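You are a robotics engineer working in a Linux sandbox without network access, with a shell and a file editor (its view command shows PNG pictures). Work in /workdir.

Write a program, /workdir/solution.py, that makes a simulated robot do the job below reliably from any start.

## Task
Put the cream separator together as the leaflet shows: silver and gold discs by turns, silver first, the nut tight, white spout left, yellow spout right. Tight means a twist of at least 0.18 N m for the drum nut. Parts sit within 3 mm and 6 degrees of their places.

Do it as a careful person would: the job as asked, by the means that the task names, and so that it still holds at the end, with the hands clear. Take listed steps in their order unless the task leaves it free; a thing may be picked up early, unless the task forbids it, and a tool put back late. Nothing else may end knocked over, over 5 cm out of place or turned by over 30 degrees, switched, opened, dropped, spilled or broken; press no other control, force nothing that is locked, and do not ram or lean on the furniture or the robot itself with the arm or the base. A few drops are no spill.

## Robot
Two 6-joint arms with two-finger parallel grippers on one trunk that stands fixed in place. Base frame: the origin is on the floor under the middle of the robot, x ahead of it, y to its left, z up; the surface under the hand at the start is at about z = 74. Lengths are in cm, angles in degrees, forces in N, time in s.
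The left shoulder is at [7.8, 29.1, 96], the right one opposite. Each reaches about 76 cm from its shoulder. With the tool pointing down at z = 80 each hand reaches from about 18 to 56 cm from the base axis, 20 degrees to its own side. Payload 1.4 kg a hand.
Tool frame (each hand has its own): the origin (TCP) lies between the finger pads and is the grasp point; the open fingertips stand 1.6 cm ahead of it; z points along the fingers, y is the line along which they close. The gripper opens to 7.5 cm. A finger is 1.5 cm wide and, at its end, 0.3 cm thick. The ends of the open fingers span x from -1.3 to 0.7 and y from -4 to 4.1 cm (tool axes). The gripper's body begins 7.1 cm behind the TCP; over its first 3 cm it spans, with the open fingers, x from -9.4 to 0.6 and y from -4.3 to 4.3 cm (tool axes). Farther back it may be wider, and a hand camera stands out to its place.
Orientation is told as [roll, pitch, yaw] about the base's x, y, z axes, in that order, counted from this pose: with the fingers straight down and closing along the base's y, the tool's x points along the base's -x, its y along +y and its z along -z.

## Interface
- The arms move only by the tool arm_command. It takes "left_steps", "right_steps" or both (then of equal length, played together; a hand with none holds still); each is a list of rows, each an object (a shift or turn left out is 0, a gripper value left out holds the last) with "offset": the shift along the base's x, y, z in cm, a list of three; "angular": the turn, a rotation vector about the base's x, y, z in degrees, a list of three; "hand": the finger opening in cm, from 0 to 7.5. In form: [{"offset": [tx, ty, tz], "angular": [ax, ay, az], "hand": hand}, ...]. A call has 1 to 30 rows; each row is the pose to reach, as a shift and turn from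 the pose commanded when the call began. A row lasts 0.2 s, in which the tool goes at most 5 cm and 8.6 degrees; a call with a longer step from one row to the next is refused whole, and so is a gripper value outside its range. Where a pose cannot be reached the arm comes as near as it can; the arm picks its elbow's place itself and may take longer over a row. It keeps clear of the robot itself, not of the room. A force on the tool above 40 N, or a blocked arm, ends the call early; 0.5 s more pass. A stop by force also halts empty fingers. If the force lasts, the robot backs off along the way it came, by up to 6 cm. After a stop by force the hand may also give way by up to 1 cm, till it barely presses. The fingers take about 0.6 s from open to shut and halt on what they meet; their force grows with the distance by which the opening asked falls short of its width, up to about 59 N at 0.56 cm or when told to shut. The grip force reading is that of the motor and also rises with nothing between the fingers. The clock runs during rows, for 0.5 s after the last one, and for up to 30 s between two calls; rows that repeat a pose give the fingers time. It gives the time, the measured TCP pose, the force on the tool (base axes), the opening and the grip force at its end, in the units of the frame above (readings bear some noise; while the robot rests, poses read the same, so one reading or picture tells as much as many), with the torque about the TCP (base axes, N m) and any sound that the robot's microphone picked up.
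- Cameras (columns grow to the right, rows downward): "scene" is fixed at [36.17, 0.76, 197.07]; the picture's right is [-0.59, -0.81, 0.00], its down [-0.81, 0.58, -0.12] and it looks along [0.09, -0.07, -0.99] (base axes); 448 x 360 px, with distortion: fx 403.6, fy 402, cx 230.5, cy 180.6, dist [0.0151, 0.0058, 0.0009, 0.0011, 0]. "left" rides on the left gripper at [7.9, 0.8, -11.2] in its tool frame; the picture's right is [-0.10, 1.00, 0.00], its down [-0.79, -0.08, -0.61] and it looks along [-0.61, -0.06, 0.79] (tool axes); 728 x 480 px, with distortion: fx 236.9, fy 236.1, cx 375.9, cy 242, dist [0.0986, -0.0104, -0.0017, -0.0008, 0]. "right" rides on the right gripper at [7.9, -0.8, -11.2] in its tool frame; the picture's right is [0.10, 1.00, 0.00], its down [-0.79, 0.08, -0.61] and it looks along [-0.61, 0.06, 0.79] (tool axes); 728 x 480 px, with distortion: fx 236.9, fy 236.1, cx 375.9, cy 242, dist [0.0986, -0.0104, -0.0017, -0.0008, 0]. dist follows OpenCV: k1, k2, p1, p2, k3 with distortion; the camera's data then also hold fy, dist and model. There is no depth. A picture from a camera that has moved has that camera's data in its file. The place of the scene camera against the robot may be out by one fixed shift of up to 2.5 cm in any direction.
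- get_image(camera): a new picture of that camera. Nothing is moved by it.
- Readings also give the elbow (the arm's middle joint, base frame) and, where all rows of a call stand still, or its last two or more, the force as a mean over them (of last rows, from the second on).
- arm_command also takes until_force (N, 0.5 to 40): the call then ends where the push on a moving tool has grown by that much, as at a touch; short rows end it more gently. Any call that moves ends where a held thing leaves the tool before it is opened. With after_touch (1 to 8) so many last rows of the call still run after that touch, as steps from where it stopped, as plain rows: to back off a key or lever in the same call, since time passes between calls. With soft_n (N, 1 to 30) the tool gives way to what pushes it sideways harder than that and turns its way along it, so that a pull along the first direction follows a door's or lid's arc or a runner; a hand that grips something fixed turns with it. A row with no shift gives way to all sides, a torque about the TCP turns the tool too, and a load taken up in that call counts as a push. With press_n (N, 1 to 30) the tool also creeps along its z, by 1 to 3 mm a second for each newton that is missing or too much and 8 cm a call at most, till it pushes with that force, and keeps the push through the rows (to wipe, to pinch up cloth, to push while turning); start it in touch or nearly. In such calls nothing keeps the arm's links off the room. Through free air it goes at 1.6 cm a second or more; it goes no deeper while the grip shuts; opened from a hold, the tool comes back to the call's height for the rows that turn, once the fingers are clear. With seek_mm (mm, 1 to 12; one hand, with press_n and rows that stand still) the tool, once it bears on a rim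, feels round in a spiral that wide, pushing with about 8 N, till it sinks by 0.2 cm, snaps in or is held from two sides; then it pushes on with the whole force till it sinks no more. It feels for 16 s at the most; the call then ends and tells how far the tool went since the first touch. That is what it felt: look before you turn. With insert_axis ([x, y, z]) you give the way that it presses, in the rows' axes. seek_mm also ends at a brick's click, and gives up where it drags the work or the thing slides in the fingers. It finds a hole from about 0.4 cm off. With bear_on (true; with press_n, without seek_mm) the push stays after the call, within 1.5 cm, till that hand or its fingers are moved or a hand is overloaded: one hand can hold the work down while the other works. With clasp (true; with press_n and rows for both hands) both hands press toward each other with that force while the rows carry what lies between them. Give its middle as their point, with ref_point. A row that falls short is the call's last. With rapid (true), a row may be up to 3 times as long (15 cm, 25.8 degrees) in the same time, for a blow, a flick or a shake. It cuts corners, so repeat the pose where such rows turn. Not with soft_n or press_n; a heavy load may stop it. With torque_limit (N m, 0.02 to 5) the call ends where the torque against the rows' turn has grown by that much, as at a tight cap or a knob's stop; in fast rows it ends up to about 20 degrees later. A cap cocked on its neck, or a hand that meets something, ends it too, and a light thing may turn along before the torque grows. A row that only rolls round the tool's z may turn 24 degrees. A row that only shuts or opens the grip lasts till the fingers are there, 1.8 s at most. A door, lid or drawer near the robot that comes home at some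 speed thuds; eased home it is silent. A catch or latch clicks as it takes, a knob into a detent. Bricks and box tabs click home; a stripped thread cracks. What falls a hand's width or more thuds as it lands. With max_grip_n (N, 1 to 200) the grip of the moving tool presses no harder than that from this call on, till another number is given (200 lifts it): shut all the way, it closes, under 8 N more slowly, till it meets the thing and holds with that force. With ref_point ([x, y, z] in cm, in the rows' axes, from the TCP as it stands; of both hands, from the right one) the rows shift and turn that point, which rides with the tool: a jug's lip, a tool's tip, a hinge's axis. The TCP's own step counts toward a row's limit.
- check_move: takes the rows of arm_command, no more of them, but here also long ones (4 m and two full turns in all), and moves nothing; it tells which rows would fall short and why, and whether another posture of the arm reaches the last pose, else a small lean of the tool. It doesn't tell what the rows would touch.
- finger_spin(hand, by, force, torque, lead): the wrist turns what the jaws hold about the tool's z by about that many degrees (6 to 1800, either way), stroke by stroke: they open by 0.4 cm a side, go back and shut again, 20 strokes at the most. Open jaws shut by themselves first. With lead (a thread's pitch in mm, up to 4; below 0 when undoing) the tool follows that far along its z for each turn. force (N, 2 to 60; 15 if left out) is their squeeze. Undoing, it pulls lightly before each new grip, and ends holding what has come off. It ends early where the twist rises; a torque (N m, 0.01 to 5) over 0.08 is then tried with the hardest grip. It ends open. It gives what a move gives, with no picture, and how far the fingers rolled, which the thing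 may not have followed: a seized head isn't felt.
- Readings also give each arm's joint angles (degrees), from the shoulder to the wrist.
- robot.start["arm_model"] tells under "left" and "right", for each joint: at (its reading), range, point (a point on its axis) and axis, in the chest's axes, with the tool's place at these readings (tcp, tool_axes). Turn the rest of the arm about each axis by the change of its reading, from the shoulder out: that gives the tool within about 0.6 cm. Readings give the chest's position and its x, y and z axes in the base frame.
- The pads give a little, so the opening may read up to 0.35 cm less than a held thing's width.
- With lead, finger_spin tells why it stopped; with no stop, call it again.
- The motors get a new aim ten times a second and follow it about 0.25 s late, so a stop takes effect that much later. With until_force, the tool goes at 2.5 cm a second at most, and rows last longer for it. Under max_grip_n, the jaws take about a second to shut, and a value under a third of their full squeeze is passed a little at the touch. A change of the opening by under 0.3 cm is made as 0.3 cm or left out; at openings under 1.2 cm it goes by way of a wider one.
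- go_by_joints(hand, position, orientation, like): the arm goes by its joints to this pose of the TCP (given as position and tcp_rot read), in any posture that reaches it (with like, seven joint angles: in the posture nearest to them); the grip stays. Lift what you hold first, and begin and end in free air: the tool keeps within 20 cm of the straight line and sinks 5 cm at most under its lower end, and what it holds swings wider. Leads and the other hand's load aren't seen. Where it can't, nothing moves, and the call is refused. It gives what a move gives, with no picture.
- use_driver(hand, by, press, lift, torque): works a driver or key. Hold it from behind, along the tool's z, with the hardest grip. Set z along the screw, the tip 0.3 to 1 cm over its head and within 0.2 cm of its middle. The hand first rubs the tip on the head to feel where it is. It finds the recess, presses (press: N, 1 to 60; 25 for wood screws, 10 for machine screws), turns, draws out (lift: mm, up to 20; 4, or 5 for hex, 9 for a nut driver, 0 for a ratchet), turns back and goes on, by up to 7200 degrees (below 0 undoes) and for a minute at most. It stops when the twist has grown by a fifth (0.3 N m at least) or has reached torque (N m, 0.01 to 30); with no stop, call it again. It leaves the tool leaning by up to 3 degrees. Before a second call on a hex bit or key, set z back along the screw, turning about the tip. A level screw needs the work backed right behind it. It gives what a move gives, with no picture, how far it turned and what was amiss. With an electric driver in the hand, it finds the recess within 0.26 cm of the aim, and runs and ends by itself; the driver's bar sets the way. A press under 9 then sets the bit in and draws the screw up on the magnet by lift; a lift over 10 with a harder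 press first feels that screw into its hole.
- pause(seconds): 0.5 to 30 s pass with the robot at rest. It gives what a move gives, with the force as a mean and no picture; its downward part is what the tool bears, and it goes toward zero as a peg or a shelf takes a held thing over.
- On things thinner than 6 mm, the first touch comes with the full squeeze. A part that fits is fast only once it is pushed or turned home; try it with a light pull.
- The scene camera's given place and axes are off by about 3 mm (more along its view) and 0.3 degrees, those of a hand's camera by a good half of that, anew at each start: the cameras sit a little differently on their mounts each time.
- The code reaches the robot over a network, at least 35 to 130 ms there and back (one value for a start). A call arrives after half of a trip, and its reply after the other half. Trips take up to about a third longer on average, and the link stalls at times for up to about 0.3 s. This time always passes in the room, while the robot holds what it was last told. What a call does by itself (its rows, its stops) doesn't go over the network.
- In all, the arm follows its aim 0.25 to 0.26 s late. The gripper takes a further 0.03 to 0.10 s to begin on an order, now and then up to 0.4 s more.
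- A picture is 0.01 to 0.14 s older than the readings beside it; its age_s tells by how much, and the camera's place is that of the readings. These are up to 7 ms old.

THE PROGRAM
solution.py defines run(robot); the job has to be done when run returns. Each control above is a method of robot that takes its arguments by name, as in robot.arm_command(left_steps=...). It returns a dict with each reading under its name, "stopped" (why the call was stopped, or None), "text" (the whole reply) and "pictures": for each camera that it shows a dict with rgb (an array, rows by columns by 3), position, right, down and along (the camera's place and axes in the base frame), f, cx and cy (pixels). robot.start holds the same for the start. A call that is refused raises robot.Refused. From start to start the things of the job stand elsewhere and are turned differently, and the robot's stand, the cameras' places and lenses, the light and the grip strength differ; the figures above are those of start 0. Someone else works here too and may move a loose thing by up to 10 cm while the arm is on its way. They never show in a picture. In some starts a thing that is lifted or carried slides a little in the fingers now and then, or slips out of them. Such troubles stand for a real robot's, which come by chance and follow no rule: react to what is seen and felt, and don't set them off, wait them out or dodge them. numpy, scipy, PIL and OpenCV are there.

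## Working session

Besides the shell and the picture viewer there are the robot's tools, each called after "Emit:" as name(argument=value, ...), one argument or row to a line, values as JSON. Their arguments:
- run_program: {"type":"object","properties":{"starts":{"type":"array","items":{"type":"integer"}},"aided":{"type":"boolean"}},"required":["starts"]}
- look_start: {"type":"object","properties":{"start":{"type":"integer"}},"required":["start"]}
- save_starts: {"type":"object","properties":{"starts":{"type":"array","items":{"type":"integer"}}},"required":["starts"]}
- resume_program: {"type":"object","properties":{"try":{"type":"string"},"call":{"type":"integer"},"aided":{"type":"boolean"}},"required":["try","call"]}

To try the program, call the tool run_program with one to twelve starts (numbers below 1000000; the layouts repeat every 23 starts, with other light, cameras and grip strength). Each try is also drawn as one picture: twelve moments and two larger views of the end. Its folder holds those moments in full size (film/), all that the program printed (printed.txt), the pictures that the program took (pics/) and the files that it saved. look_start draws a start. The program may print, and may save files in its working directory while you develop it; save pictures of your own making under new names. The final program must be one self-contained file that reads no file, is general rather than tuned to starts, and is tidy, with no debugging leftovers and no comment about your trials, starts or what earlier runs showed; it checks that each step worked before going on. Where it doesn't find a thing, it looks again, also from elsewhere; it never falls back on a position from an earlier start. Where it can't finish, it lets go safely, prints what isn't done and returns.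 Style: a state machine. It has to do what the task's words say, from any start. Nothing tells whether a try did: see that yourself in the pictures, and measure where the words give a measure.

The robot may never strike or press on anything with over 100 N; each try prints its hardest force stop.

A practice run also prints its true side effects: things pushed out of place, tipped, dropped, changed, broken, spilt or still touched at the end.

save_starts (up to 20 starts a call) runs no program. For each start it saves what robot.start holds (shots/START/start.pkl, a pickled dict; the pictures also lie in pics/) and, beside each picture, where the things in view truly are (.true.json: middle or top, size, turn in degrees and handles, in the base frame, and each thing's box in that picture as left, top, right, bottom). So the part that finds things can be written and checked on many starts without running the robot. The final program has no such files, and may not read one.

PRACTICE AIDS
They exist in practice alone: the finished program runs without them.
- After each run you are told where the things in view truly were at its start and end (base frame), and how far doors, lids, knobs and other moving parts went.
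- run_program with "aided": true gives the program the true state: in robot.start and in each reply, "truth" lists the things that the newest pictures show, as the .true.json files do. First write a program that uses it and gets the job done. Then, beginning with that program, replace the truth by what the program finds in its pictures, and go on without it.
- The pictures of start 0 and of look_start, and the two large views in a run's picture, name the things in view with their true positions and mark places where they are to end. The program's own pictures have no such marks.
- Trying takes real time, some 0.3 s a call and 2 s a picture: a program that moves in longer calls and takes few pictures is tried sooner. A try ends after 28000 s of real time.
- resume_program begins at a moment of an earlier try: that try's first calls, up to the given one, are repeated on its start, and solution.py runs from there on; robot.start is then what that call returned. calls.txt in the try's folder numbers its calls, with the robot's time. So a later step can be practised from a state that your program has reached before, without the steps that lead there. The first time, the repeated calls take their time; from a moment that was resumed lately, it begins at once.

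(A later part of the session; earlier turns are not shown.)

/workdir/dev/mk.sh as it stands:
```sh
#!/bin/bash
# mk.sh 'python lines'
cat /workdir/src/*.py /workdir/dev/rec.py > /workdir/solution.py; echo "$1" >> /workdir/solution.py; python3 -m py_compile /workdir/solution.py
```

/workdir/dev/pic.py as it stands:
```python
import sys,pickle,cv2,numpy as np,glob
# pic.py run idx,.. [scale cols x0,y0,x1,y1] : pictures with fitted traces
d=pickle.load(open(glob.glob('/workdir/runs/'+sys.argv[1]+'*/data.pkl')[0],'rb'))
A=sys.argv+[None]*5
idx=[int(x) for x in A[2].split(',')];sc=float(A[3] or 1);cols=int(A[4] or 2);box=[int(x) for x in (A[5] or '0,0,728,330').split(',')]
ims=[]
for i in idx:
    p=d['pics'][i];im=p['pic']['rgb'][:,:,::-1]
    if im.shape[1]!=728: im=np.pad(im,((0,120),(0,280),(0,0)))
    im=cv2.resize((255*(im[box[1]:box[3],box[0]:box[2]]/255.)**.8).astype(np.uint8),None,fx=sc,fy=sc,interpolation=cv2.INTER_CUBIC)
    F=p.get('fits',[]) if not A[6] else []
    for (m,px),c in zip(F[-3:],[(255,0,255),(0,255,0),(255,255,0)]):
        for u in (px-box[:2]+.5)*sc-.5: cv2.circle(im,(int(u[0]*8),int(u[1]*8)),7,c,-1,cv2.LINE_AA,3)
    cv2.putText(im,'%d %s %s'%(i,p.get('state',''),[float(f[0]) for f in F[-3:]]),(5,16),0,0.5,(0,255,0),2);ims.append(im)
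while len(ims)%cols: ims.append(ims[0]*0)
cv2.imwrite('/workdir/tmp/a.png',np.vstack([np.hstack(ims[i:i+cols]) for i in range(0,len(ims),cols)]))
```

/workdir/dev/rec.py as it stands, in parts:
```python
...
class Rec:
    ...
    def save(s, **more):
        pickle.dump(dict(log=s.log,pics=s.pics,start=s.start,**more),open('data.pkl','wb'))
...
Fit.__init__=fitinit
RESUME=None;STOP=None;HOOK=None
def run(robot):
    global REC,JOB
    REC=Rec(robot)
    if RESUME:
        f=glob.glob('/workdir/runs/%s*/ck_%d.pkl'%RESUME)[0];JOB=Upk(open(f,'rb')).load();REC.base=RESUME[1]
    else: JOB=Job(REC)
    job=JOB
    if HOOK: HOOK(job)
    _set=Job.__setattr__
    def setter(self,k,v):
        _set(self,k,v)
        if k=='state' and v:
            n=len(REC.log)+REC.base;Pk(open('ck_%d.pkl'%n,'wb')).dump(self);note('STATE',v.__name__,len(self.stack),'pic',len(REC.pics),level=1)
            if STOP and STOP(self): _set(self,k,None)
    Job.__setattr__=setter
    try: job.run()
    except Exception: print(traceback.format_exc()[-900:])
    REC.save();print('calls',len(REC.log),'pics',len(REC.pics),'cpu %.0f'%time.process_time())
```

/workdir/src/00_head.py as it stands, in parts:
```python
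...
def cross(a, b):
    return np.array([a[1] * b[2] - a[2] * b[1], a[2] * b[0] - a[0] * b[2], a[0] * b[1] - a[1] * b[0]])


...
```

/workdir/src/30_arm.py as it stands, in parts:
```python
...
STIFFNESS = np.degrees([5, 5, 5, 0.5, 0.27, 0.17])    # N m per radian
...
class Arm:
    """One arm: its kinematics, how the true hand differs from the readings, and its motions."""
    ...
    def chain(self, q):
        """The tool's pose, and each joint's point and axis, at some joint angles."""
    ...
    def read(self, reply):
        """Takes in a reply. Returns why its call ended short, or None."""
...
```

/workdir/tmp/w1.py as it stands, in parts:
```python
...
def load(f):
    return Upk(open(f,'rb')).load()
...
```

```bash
        self.sweep(azimuths[1:])
        twist = arm.torque[2]
        note('  stroke', len(self.twists), 'T %.2f h %.2f' % (twist, self.nut_height), arm.force, arm.opening, level=1)
        bears = len(self.twists) > 1 and twist > np.median(self.twists) + 0.12
        self.twists.append(twist)
        self.loose_nut()
        return self.tighten if bears or self.nut_height < NUT_SEAT + 0.03 else self.run_down

    def tighten(self):
        """One stroke in small steps with the hardest grip, till the twist is well over what is asked."""
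        arm, _, azimuths = self.plan
        self.grip_nut(200)
        azimuth, twist = azimuths[0], 0.0
        while azimuth > azimuths[-1] and twist < NUT_TORQUE:
            azimuth -= 2 if twist > 0.1 else 5
            self.sweep([azimuth])
            twist = arm.torque[2] - np.median(self.twists)
            note('  tighten', azimuth, twist, arm.force, arm.opening, level=1)
        self.loose_nut()
        if twist < NUT_TORQUE:
            return self.run_down
        self.sight_nut()
        if self.nut_height > NUT_SEAT + 0.3:
            raise Trouble("the nut is stiff before it is down")
        note('tight', len(self.twists), 'strokes, free %.2f, twist %.2f, h %.2f' % (np.median(self.twists), twist, self.nut_height))
        self.tight = True
        self.withdraw(arm)
        return self.choose

    # ---- states: troubles and the end

    def recover(self):
        """After a trouble: puts down what the hand still holds, or else opens it and gets it clear."""
        arm = self.arm
        if arm and arm.holds():
            return self.put_aside if self.troubles[len(self.stack)] < PATIENCE + 3 else self.set_down
        if arm and arm.load:
            arm.load.pose = arm.pose * arm.hold
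            self.lost.append(arm.load)
            arm.load = None
        if arm:
            arm.follow([arm.q])
            arm.grip(min(arm.opening + 1.5, 7.5))
            if gap(arm.balls(arm.q), self.bodies()) < 2.5:
                self.withdraw(arm)
        return self.choose

    def put_aside(self):
        """Takes the part in the hand to a free place, to be gripped anew."""
        arm, thing = self.arm, self.arm.load
        self.lift(arm)
        self.step, self.misses = aside(thing.kind), 0
        for self.axis in self.free_spots(thing):
            if plan_setting(arm, self.step, arm.hold, self.axis, self.bodies()):
                return self.carry
        return self.set_down

    def set_down(self):
        """Lowers the part just as it is held till it touches, and lets it go."""
        arm, thing = self.arm, self.arm.load
        height = placed(thing.shape.balls, arm.pose * arm.hold)[:, 2].min() - TABLE
        arm.glide(arm.pose.shifted(-(height + 0.5) * UP), 0.7, until_force=7)
        thing.pose, arm.load = arm.pose * arm.hold, None
        self.lost.append(thing)
        return self.recover

    def finish(self):
        """Takes the hands clear."""
        if self.arm:
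            self.park(self.arm)
        return self.report

    def report(self):
        """Says what isn't done."""
        left = [step.kind for step in STEPS[max(len(self.stack) - 1, 0):]] + ["tightening the nut"] * (not self.tight)
        print("Not done: " + ", ".join(left) if left else "The cream separator is put together.")
        return None


def run(robot):
    Job(robot).run()
E
python3 - <<'E'
import re
s=open('/workdir/src/00_head.py').read().replace("from collections import namedtuple","from collections import Counter, namedtuple");open('/workdir/src/00_head.py','w').write(s)
s=open('/workdir/src/10_vision.py').read()
s=s.replace('''class Fit:
''','''WIDE_BLURS = (8, 5, 3.5, 2.5, 1.8, 1.3, 0.9, 0.8)


class Fit:
''');open('/workdir/src/10_vision.py','w').write(s)
s=open('/workdir/src/40_survey.py').read()
s=s.replace('''def fuse(fits):''','''def refit_slid(view, thing, others):
    """A part in the hand fitted anew after it has swung about the pinch or slid in it, or None."""
    tool, hiders, fits = view.arm.pose, [t.body for t in others], []
    for angle in (-45, -30, -15, 0, 15, 30, 45):
        guess = align(view, thing.shape, thing.pose.turned(turn(tool.R[:, 1] * np.radians(angle)), tool.p), 1.5, 1.0, hiders)[0]
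        fits.append(Fit(view, [(thing.shape, Pose())], guess, spread(0.8, 0.8, 10, 10), hiders, True, WIDE_BLURS[1:]))
    fit = max(fits, key=lambda f: f.match)
    return fit if convincing(fit, thing.shape, 0.45, 0.6) else None


def resting_poses(kind):
    """The ways in which a part that was moved may rest."""
    return [Pose(UP * height) for height in sorted({REST[kind], TRAY if kind in HOLDERS else REST[kind]})]


def fuse(fits):''');open('/workdir/src/40_survey.py','w').write(s)
E
python3 - <<'E'
import numpy as np
exec(open('/workdir/dev/lib.py').read())
print(Pose(R=tool_axes(30,20)).yaw, grip_pose(PINCHES['nut'],30,10,1).yaw)
for s in range(6):
    arms,V,T=pickle.load(open(f'/workdir/tmp/w{s}.pkl','rb'))
    for p in ((37,-9),(37,-2),(39,2),(36,-15)):
        ax=Pose([*p,74]);r=plan_turning(arms,ax,[(SHAPES['stand'],ax),(SHAPES['hood'],ax*Pose(UP*11))]);print(p,r[0].hand,r[1],round(r[2][0]),round(r[2][-1]),end='; ')
    print()
E
```

```text
-150.0 -150.0
(37, -9) right 4 94 -26; (37, -2) right 12 102 -18; (39, 2) left 12 20 -100; (36, -15) right 0 87 -33; 
(37, -9) right 0 94 -26; (37, -2) right 8 102 -18; (39, 2) left 8 20 -100; (36, -15) right 0 87 -33; 
(37, -9) right 0 94 -26; (37, -2) right 4 102 -18; (39, 2) left 16 20 -100; (36, -15) right 0 87 -33; 
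(37, -9) right 0 94 -26; (37, -2) left 8 14 -106; (39, 2) left 8 20 -100; (36, -15) right 0 87 -33; 
(37, -9) right 4 94 -26; (37, -2) right 8 102 -18; (39, 2) left 8 20 -100; (36, -15) right 0 87 -33; 
(37, -9) right 0 94 -26; (37, -2) right 8 102 -18; (39, 2) left 8 20 -100; (36, -15) right 0 87 -33; 
```

```bash
cd /workdir; python3 - <<'E'
s=open('dev/rec.py').read()
s=s.replace("RESUME=None;","""_send=Arm.send
LAG=[]
def send(self,path,*a,**k):
    r=_send(self,path,*a,**k)
    if self.load and not r and JOB.state.__name__ in('carry','line_up'):
        tool,pts,ax=self.chain(self.q);LAG.append((self.load.kind,np.cross(ax,(tool*self.hold)(self.load.shape.middle)-pts)[:,2]/100/STIFFNESS,self.sent-self.q))
    return r
Arm.send=send
RESUME=None;""").replace("REC.save();","REC.save(lag=LAG);")
open('dev/rec.py','w').write(s)
E
dev/mk.sh ''
```

```text
(no output)
```

Emit:
run_program(
  starts=[0,1,2],
  aided=true,
)

```text
start 0: the program ran to its end; ended at 1610 s after 983 calls; force stops 0; side effects: none; picture: runs/033_start0/film.png
truly, at the start (base frame, cm): cream separator stand middle [55.5, -7.3, 79.9], turned -55.0 degrees; drum foot middle [42.2, 14.5, 79.6], turned -104.0 degrees; silver cone disc middle [45.4, 33.7, 76.9], turned -89.0 degrees; gold cone disc middle [36.5, 42.2, 76.9], turned -89.0 degrees; silver cone disc middle [62.6, 14.8, 76.9], turned -89.0 degrees; gold cone disc middle [54.1, 33.9, 76.9], turned -89.0 degrees; silver cone disc middle [53.9, 42.6, 76.9], turned -89.0 degrees; gold cone disc middle [45.6, 25.0, 76.9], turned -89.0 degrees; silver cone disc middle [62.4, 23.8, 76.9], turned -89.0 degrees; gold cone disc middle [45.2, 42.4, 76.9], turned -89.0 degrees; silver cone disc middle [54.3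, 25.2, 76.9], turned -89.0 degrees; blue neck disc middle [31.0, 21.7, 76.0], turned -44.0 degrees; drum hood middle [53.1, 13.4, 78.4], turned 119.0 degrees; white milk spout middle [39.6, -48.8, 77.6], turned -90.0 degrees; yellow cream spout middle [51.7, -32.0, 77.1], turned -90.0 degrees; float chamber middle [70.2, -30.7, 76.8], turned -22.0 degrees
truly, at the end (base frame, cm): cream separator stand middle [39.9, -9.9, 79.9], turned -91.0 degrees; white milk spout middle [36.7, -6.0, 87.8], turned -87.0 degrees; yellow cream spout middle [37.0, -13.6, 92.2], turned -90.0 degrees; milk tank middle [37.2, -9.6, 101.3], turned 14.0 degrees; milk stopper middle [36.5, -8.0, 99.1], turned -79.0 degrees; spout drying board middle [53.2, -40.7, 75.6], turned -90.0 degrees; disc drying board middle [49.3, 28.0, 76.1], turned -89.0 degrees
stand at [37.02 -9.74 74.23] -0.71 goal [37. -9.] strokes 4
carry: no clear way for the left arm
refound silver [62.7  14.77 75.92] [ 0.02 -0.    1.  ] from [62.76 14.72 75.75]
MISSED silver 0
tight 18 strokes, free 0.05, twist 0.41, h 18.20
MISSED plug 0
placed plug [-0.01 -0.01  0.29] lean 0.3 off 0.0 m 0.17 w 88
placed plug [ 0.04 -0.01  0.27] lean 0.8 off 0.0 m 0.24 w 88
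check: the plug doesn't show on the stack
search: no clear way for the right arm
pick: the plug isn't where it was
search: no clear way for the right arm
search: no clear way for the right arm
pick: the plug isn't where it was
search: no clear way for the right arm
search: the plug wasn't found
Not done: plug
calls 983 pics 232 cpu 105

start 1: the program ran to its end; ended at 1489 s after 882 calls; force stops 0; side effects: none; picture: runs/033_start1/film.png
truly, at the start (base frame, cm): cream separator stand middle [49.2, 3.2, 79.9], turned 27.0 degrees; drum foot middle [39.2, 22.6, 79.6], turned -35.0 degrees; silver cone disc middle [43.8, 43.9, 76.9], turned -90.0 degrees; gold cone disc middle [35.0, 52.6, 76.9], turned -90.0 degrees; silver cone disc middle [60.7, 24.7, 76.9], turned -90.0 degrees; gold cone disc middle [52.5, 44.0, 76.9], turned -90.0 degrees; silver cone disc middle [52.4, 52.7, 76.9], turned -90.0 degrees; gold cone disc middle [43.8, 35.2, 76.9], turned -90.0 degrees; silver cone disc middle [60.6, 33.7, 76.9], turned -90.0 degrees; gold cone disc middle [43.7, 52.6, 76.9], turned -90.0 degrees; silver cone disc middle [52.5, 35.3, 76.9], turned -90.0 degrees; blue neck disc middle [34.2, 36.8, 76.2], turned 56.0 degrees; drum hood middle [49.7, 24.6, 78.4], turned -90.0 degrees; white milk spout middle [35.8, -45.1, 77.6], turned 99.0 degrees; yellow cream spout middle [50.6, -22.3, 77.1], turned -90.0 degrees; float chamber middle [72.9, -22.4, 76.7], turned 9.0 degrees
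truly, at the end (base frame, cm): cream separator stand middle [40.4, -2.1, 79.9], turned -89.0 degrees; white milk spout middle [37.6, 1.8, 87.8], turned -91.0 degrees; yellow cream spout middle [37.6, -5.9, 92.2], turned -90.0 degrees; milk tank middle [37.7, -2.0, 101.3], turned 61.0 degrees; milk stopper middle [36.7, -2.9, 103.5], turned -62.0 degrees; disc drying board middle [47.6, 38.1, 76.1], turned -90.0 degrees; spout drying board middle [52.0, -31.0, 75.6], turned -90.0 degrees
stand at [37.25 -1.94 74.24] -0.74 goal [37. -2.] strokes 4
tight 18 strokes, free 0.04, twist 0.45, h 18.20
refound bowl [ 66.1  -44.36  74.45] [0.01 0.   1.  ] from [0. 0. 0.]
MISSED plug 0
The cream separator is put together.
calls 882 pics 191 cpu 98

start 2: the program ran to its end; ended at 797 s after 535 calls; force stops 0; side effects: none; picture: runs/033_start2/film.png
truly, at the start (base frame, cm): cream separator stand middle [57.7, -6.7, 79.9], turned -66.0 degrees; drum foot middle [39.2, 10.4, 79.6], turned -76.0 degrees; silver cone disc middle [46.4, 32.8, 76.9], turned -88.0 degrees; gold cone disc middle [37.4, 41.2, 76.9], turned -88.0 degrees; silver cone disc middle [63.9, 14.0, 76.9], turned -88.0 degrees; gold cone disc middle [55.1, 33.1, 76.9], turned -88.0 degrees; silver cone disc middle [54.8, 41.7, 76.9], turned -88.0 degrees; gold cone disc middle [46.7, 24.1, 76.9], turned -88.0 degrees; silver cone disc middle [63.5, 23.0, 76.9], turned -88.0 degrees; gold cone disc middle [46.1, 41.5, 76.9], turned -88.0 degrees; silver cone disc middle [55.4, 24.4, 76.9], turned -88.0 degrees; blue neck disc middle [36.4, 25.7, 76.2], turned -48.0 degrees; drum hood middle [51.6, 15.6, 78.4], turned -53.0 degrees; white milk spout middle [39.1, -53.1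, 77.6], turned 22.0 degrees; yellow cream spout middle [51.7, -31.6, 77.1], turned -89.0 degrees; float chamber middle [69.9, -32.1, 76.8], turned -130.0 degrees
truly, at the end (base frame, cm): cream separator stand middle [40.1, -7.5, 79.9], turned -88.0 degrees; drum foot middle [37.1, -7.6, 88.8], turned -90.0 degrees; drum hood middle [37.1, -7.6, 88.6], turned -86.0 degrees; white milk spout middle [39.1, -53.1, 77.6], turned 22.0 degrees; yellow cream spout middle [51.7, -31.6, 77.1], turned -89.0 degrees; float chamber middle [69.9, -32.1, 76.8], turned -130.0 degrees; red float middle [38.9, -25.1, 76.1], turned -22.0 degrees; milk tank middle [69.7, -56.8, 79.0], turned -98.0 degrees; milk stopper middle [40.3, -34.4, 80.2], turned -89.0 degrees; drum nut middle [37.1, -7.6, 93.9], turned 157.0 degrees; spout drying board middle [53.4, -40.2, 75.6], turned -89.0 degrees; disc drying board middle [50.4, 27.1, 76.1], turned -88.0 degrees
stand at [37.25 -7.48 74.12] -0.84 goal [37. -9.] strokes 4
MISSED silver 0
reach_nut: the left arm can't reach its goal
reach_nut: the left arm can't reach its goal
reach_nut: the left arm can't reach its goal
reach_nut: the left arm can't reach its goal
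reach_nut: the left arm can't reach its goal
reach_nut: the left arm can't reach its goal
reach_nut: the left arm can't reach its goal
reach_nut: the left arm can't reach its goal
finish: the left arm can't reach its goal
finish: the left arm can't reach its goal
finish: the left arm can't reach its goal
finish: the left arm can't reach its goal
finish: the left arm can't reach its goal
finish: the left arm can't reach its goal
Not done: white, yellow, chamber, float, bowl, plug, tightening the nut
calls 535 pics 112 cpu 61
```

```bash
cd /workdir; for s in 0 1; do echo == $s; awk '/pick plug/{f=1} f' runs/033_start$s/log.txt | grep -v "STATE [pc][ia]" | cut -c1-125 | head -$((52-s*4)); done
```

```text
== 0
825 pick plug right [ 40.24 -34.73  74.89] tilt 35.00 
828   seen plug [ 0.67  0.1  -0.39] m 0.70 lean 0.4
830   seen plug [-0.3  -0.01  0.28] m 0.74 lean 0.0
831   at grip [-0.13 -0.03  0.1 ] None
832   width 2.29
835   in hand [-0.1  -0.03 -0.07] [ 0.48 -0.74 -0.34] m 0.84 w 79 o 2.29
837 STATE line_up 19 pic 179
838   in hand [-0.31  0.06  0.3 ] [-0.18 -1.24  0.11] m 0.77 w 76 o 2.29
838   stack [-0.02  0.08 -0.06] lean 0.7 m 0.80 w 392 [0.05 0.05 0.02]
838   lined [-0.29 -0.16 -0.15] lean 1.39
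840   in hand [ 0.08 -0.01 -0.09] [-0.02  0.39  0.02] m 0.77 w 76 o 2.29
840   stack [-0.31  0.03 -0.06] lean 0.7 m 0.76 w 390 [0.06 0.05 0.02]
840   lined [-0.17 -0.04  0.1 ] lean 0.37
841 STATE lower 19 pic 181
842   low 26.10 [-0.22 -0.06 26.41] [0.9 0.8 2.4]
843   low 24.90 [ 1.05  0.7  26.22] [-0.9 -1.2 11.2]
844   in hand [ 0.4   0.09 -0.22] [-0.43  2.19  0.34] m 0.77 w 76 o 2.29
844   stack [-0.45 -0.12 -0.17] lean 0.8 m 0.76 w 389 [0.05 0.05 0.01]
844 lowered plug felt 2.17 seen [0.68 0.58 2.23] proud 2.26
844 STATE missed 19 pic 182
844 MISSED plug 0
846 STATE line_up 19 pic 182
847   in hand [ 0.06  0.01 -0.06] [-0.04  0.16  0.03] m 0.78 w 78 o 2.29
847   stack [-0.27  0.07 -0.07] lean 0.7 m 0.76 w 361 [0.06 0.06 0.02]
847   lined [0.57 0.49 0.38] lean 1.32
849   in hand [ 0.18 -0.02 -0.15] [ 0.08  1.03 -0.05] m 0.79 w 78 o 2.29
849   stack [-0.33  0.03 -0.05] lean 0.6 m 0.78 w 391 [0.05 0.05 0.01]
849   lined [-0.25 -0.17  0.14] lean 0.99
852   in hand [ 0.08 -0.   -0.08] [-0.01  0.37  0.01] m 0.77 w 78 o 2.29
852   stack [-0.26  0.07 -0.04] lean 0.6 m 0.79 w 396 [0.05 0.05 0.01]
852   lined [-0.18 -0.14 -0.12] lean 0.52
853 STATE lower 19 pic 185
854   low 26.10 [-0.33 -0.26 26.16] [-0.5 -0.6  1.4]
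855   low 24.90 [-0.49 -0.26 24.91] [0.8 0.4 0.8]
856   low 24.50 [-0.54 -0.29 24.41] [ 0.1 -0.8 -0.1]
857   low 24.10 [-0.52 -0.37 24.14] [-0.5  0.4  1. ]
858   low 23.70 [-0.49 -0.34 23.89] [-2.1 -1.7  8.7]
859   in hand [0.   0.03 0.01] [-0.21  0.25  0.16] m 0.77 w 59 o 2.29
859   stack [-0.25  0.02 -0.08] lean 0.8 m 0.81 w 380 [0.04 0.04 0.01]
859 lowered plug felt -0.16 seen [-0.6  -0.29 -0.14] proud -0.12
859 STATE let_go 19 pic 186
862 STATE check 20 pic 186
863   stack [-0.36 -0.   -0.05] lean 0.6 m 0.81 w 399 [0.06 0.06 0.02]
863 placed plug [ 0.03 -0.06 -0.15] lean 0.5 off 0.0 m 0.24 w 76
865   stack [-0.13 -0.05 -0.04] lean 0.6 m 0.79 w 361 [0.07 0.05 0.02]
865 placed plug [-0.01 -0.01  0.29] lean 0.3 off 0.0 m 0.17 w 88
867   stack [-0.39  0.17 -0.05] lean 0.6 m 0.79 w 362 [0.06 0.07 0.02]
867 placed plug [ 0.04 -0.01  0.27] lean 0.8 off 0.0 m 0.24 w 88
867 STATE recover 19 pic 189
869 STATE choose 19 pic 189
869 STATE search 19 pic 189
904 STATE recover 19 pic 205
== 1
844 pick plug right [ 38.91 -24.98  74.87] tilt 35.00 
847   seen plug [ 0.61  0.12 -0.3 ] m 0.69 lean 0.6
851   seen plug [-0.32 -0.09  0.22] m 0.75 lean 0.4
852   at grip [-0.18 -0.2  -0.04] None
853   width 2.30
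856   in hand [ 0.08  0.16 -0.08] [-0.64 -0.52  0.45] m 0.83 w 78 o 2.28
858 STATE line_up 19 pic 185
859   in hand [-0.2  -0.02  0.19] [ 0.16 -0.84 -0.09] m 0.78 w 78 o 2.28
859   stack [-0.21  0.08 -0.15] lean 0.8 m 0.78 w 392 [0.05 0.05 0.01]
859   lined [ 0.15 -0.18  0.21] lean 1.68
860 STATE lower 19 pic 186
861   low 26.10 [-0.15 -0.08 26.45] [0.8 0.5 4.1]
862   low 24.90 [ 0.94  0.86 26.23] [-1.  -0.6 10.8]
863   in hand [ 0.39 -0.06 -0.23] [ 0.33  2.1  -0.24] m 0.76 w 76 o 2.28
863   stack [-0.66 -0.03 -0.25] lean 1.1 m 0.77 w 377 [0.05 0.05 0.01]
863 lowered plug felt 2.18 seen [0.78 0.57 2.25] proud 2.28
863 STATE missed 19 pic 187
863 MISSED plug 0
865 STATE line_up 19 pic 187
866   in hand [ 0.07 -0.   -0.05] [0.   0.49 0.  ] m 0.78 w 80 o 2.28
866   stack [-0.21  0.16 -0.11] lean 0.7 m 0.75 w 362 [0.06 0.06 0.02]
866   lined [0.43 0.23 0.32] lean 0.77
868   in hand [ 0.16 -0.01 -0.14] [ 0.04  0.87 -0.03] m 0.78 w 82 o 2.28
868   stack [-0.51  0.22 -0.06] lean 0.8 m 0.76 w 381 [0.05 0.05 0.01]
868   lined [-0.12 -0.27 -0.03] lean 0.95
870 STATE lower 19 pic 189
871   low 26.10 [-0.2  -0.23 25.95] [0.7 0.4 1.3]
872   low 24.90 [-0.31 -0.3  24.75] [1.8 0.8 0.6]
873   low 24.50 [-0.32 -0.36 24.19] [0.8 0.4 1.3]
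874   low 24.10 [-0.41 -0.33 23.93] [0.4 0.6 1.7]
875   low 23.70 [-0.3  -0.4  23.88] [-1.  -0.3  5.3]
876   low 23.35 [-0.06 -0.19 23.74] [-2.4 -2.  10.3]
877   in hand [0.12 0.03 0.02] [-0.1   2.96  0.09] m 0.70 w 63 o 2.26
877   stack [-0.29  0.09 -0.22] lean 1.0 m 0.79 w 387 [0.04 0.04 0.01]
877 lowered plug felt -0.31 seen [-0.3  -0.23 -0.24] proud -0.19
877 STATE let_go 19 pic 190
880 STATE check 20 pic 190
881   stack [-0.39  0.15 -0.02] lean 0.8 m 0.80 w 385 [0.06 0.06 0.02]
881 placed plug [-0.02 -0.01 -0.32] lean 0.6 off 0.0 m 0.70 w 76
881 STATE choose 20 pic 191
881 STATE finish 20 pic 191
882 STATE report 20 pic 191
```

```bash
cd /workdir; python3 dev/pic.py 033_start0 180,181,185,186 2.2 4 280,0,460,300; cp tmp/a.png tmp/b.png; python3 dev/pic.py 033_start1 185,186,189,190 2.2 4 280,0,460,300;  python3 - <<'E'
import cv2,numpy as np,pickle
cv2.imwrite('tmp/a.png',np.vstack([cv2.imread('tmp/b.png'),cv2.imread('tmp/a.png')]))
for s,I in ((0,(180,181,184,185,186)),(1,(185,186,188,189,190))):
  d=pickle.load(open(f'runs/033_start{s}/data.pkl','rb'))
  for i in I:
    T=d['pics'][i]['truth'];T=T['things'] if isinstance(T,dict) else T
    print(i,[(t['name'][-4:],t['centre'],t.get('foot_top_z'),t.get('tilt')) for t in T if any(k in t['name'] for k in('tank','stopper'))])
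E
```

```text
180 []
181 []
184 []
185 []
186 []
185 []
186 []
188 []
189 []
190 []
```

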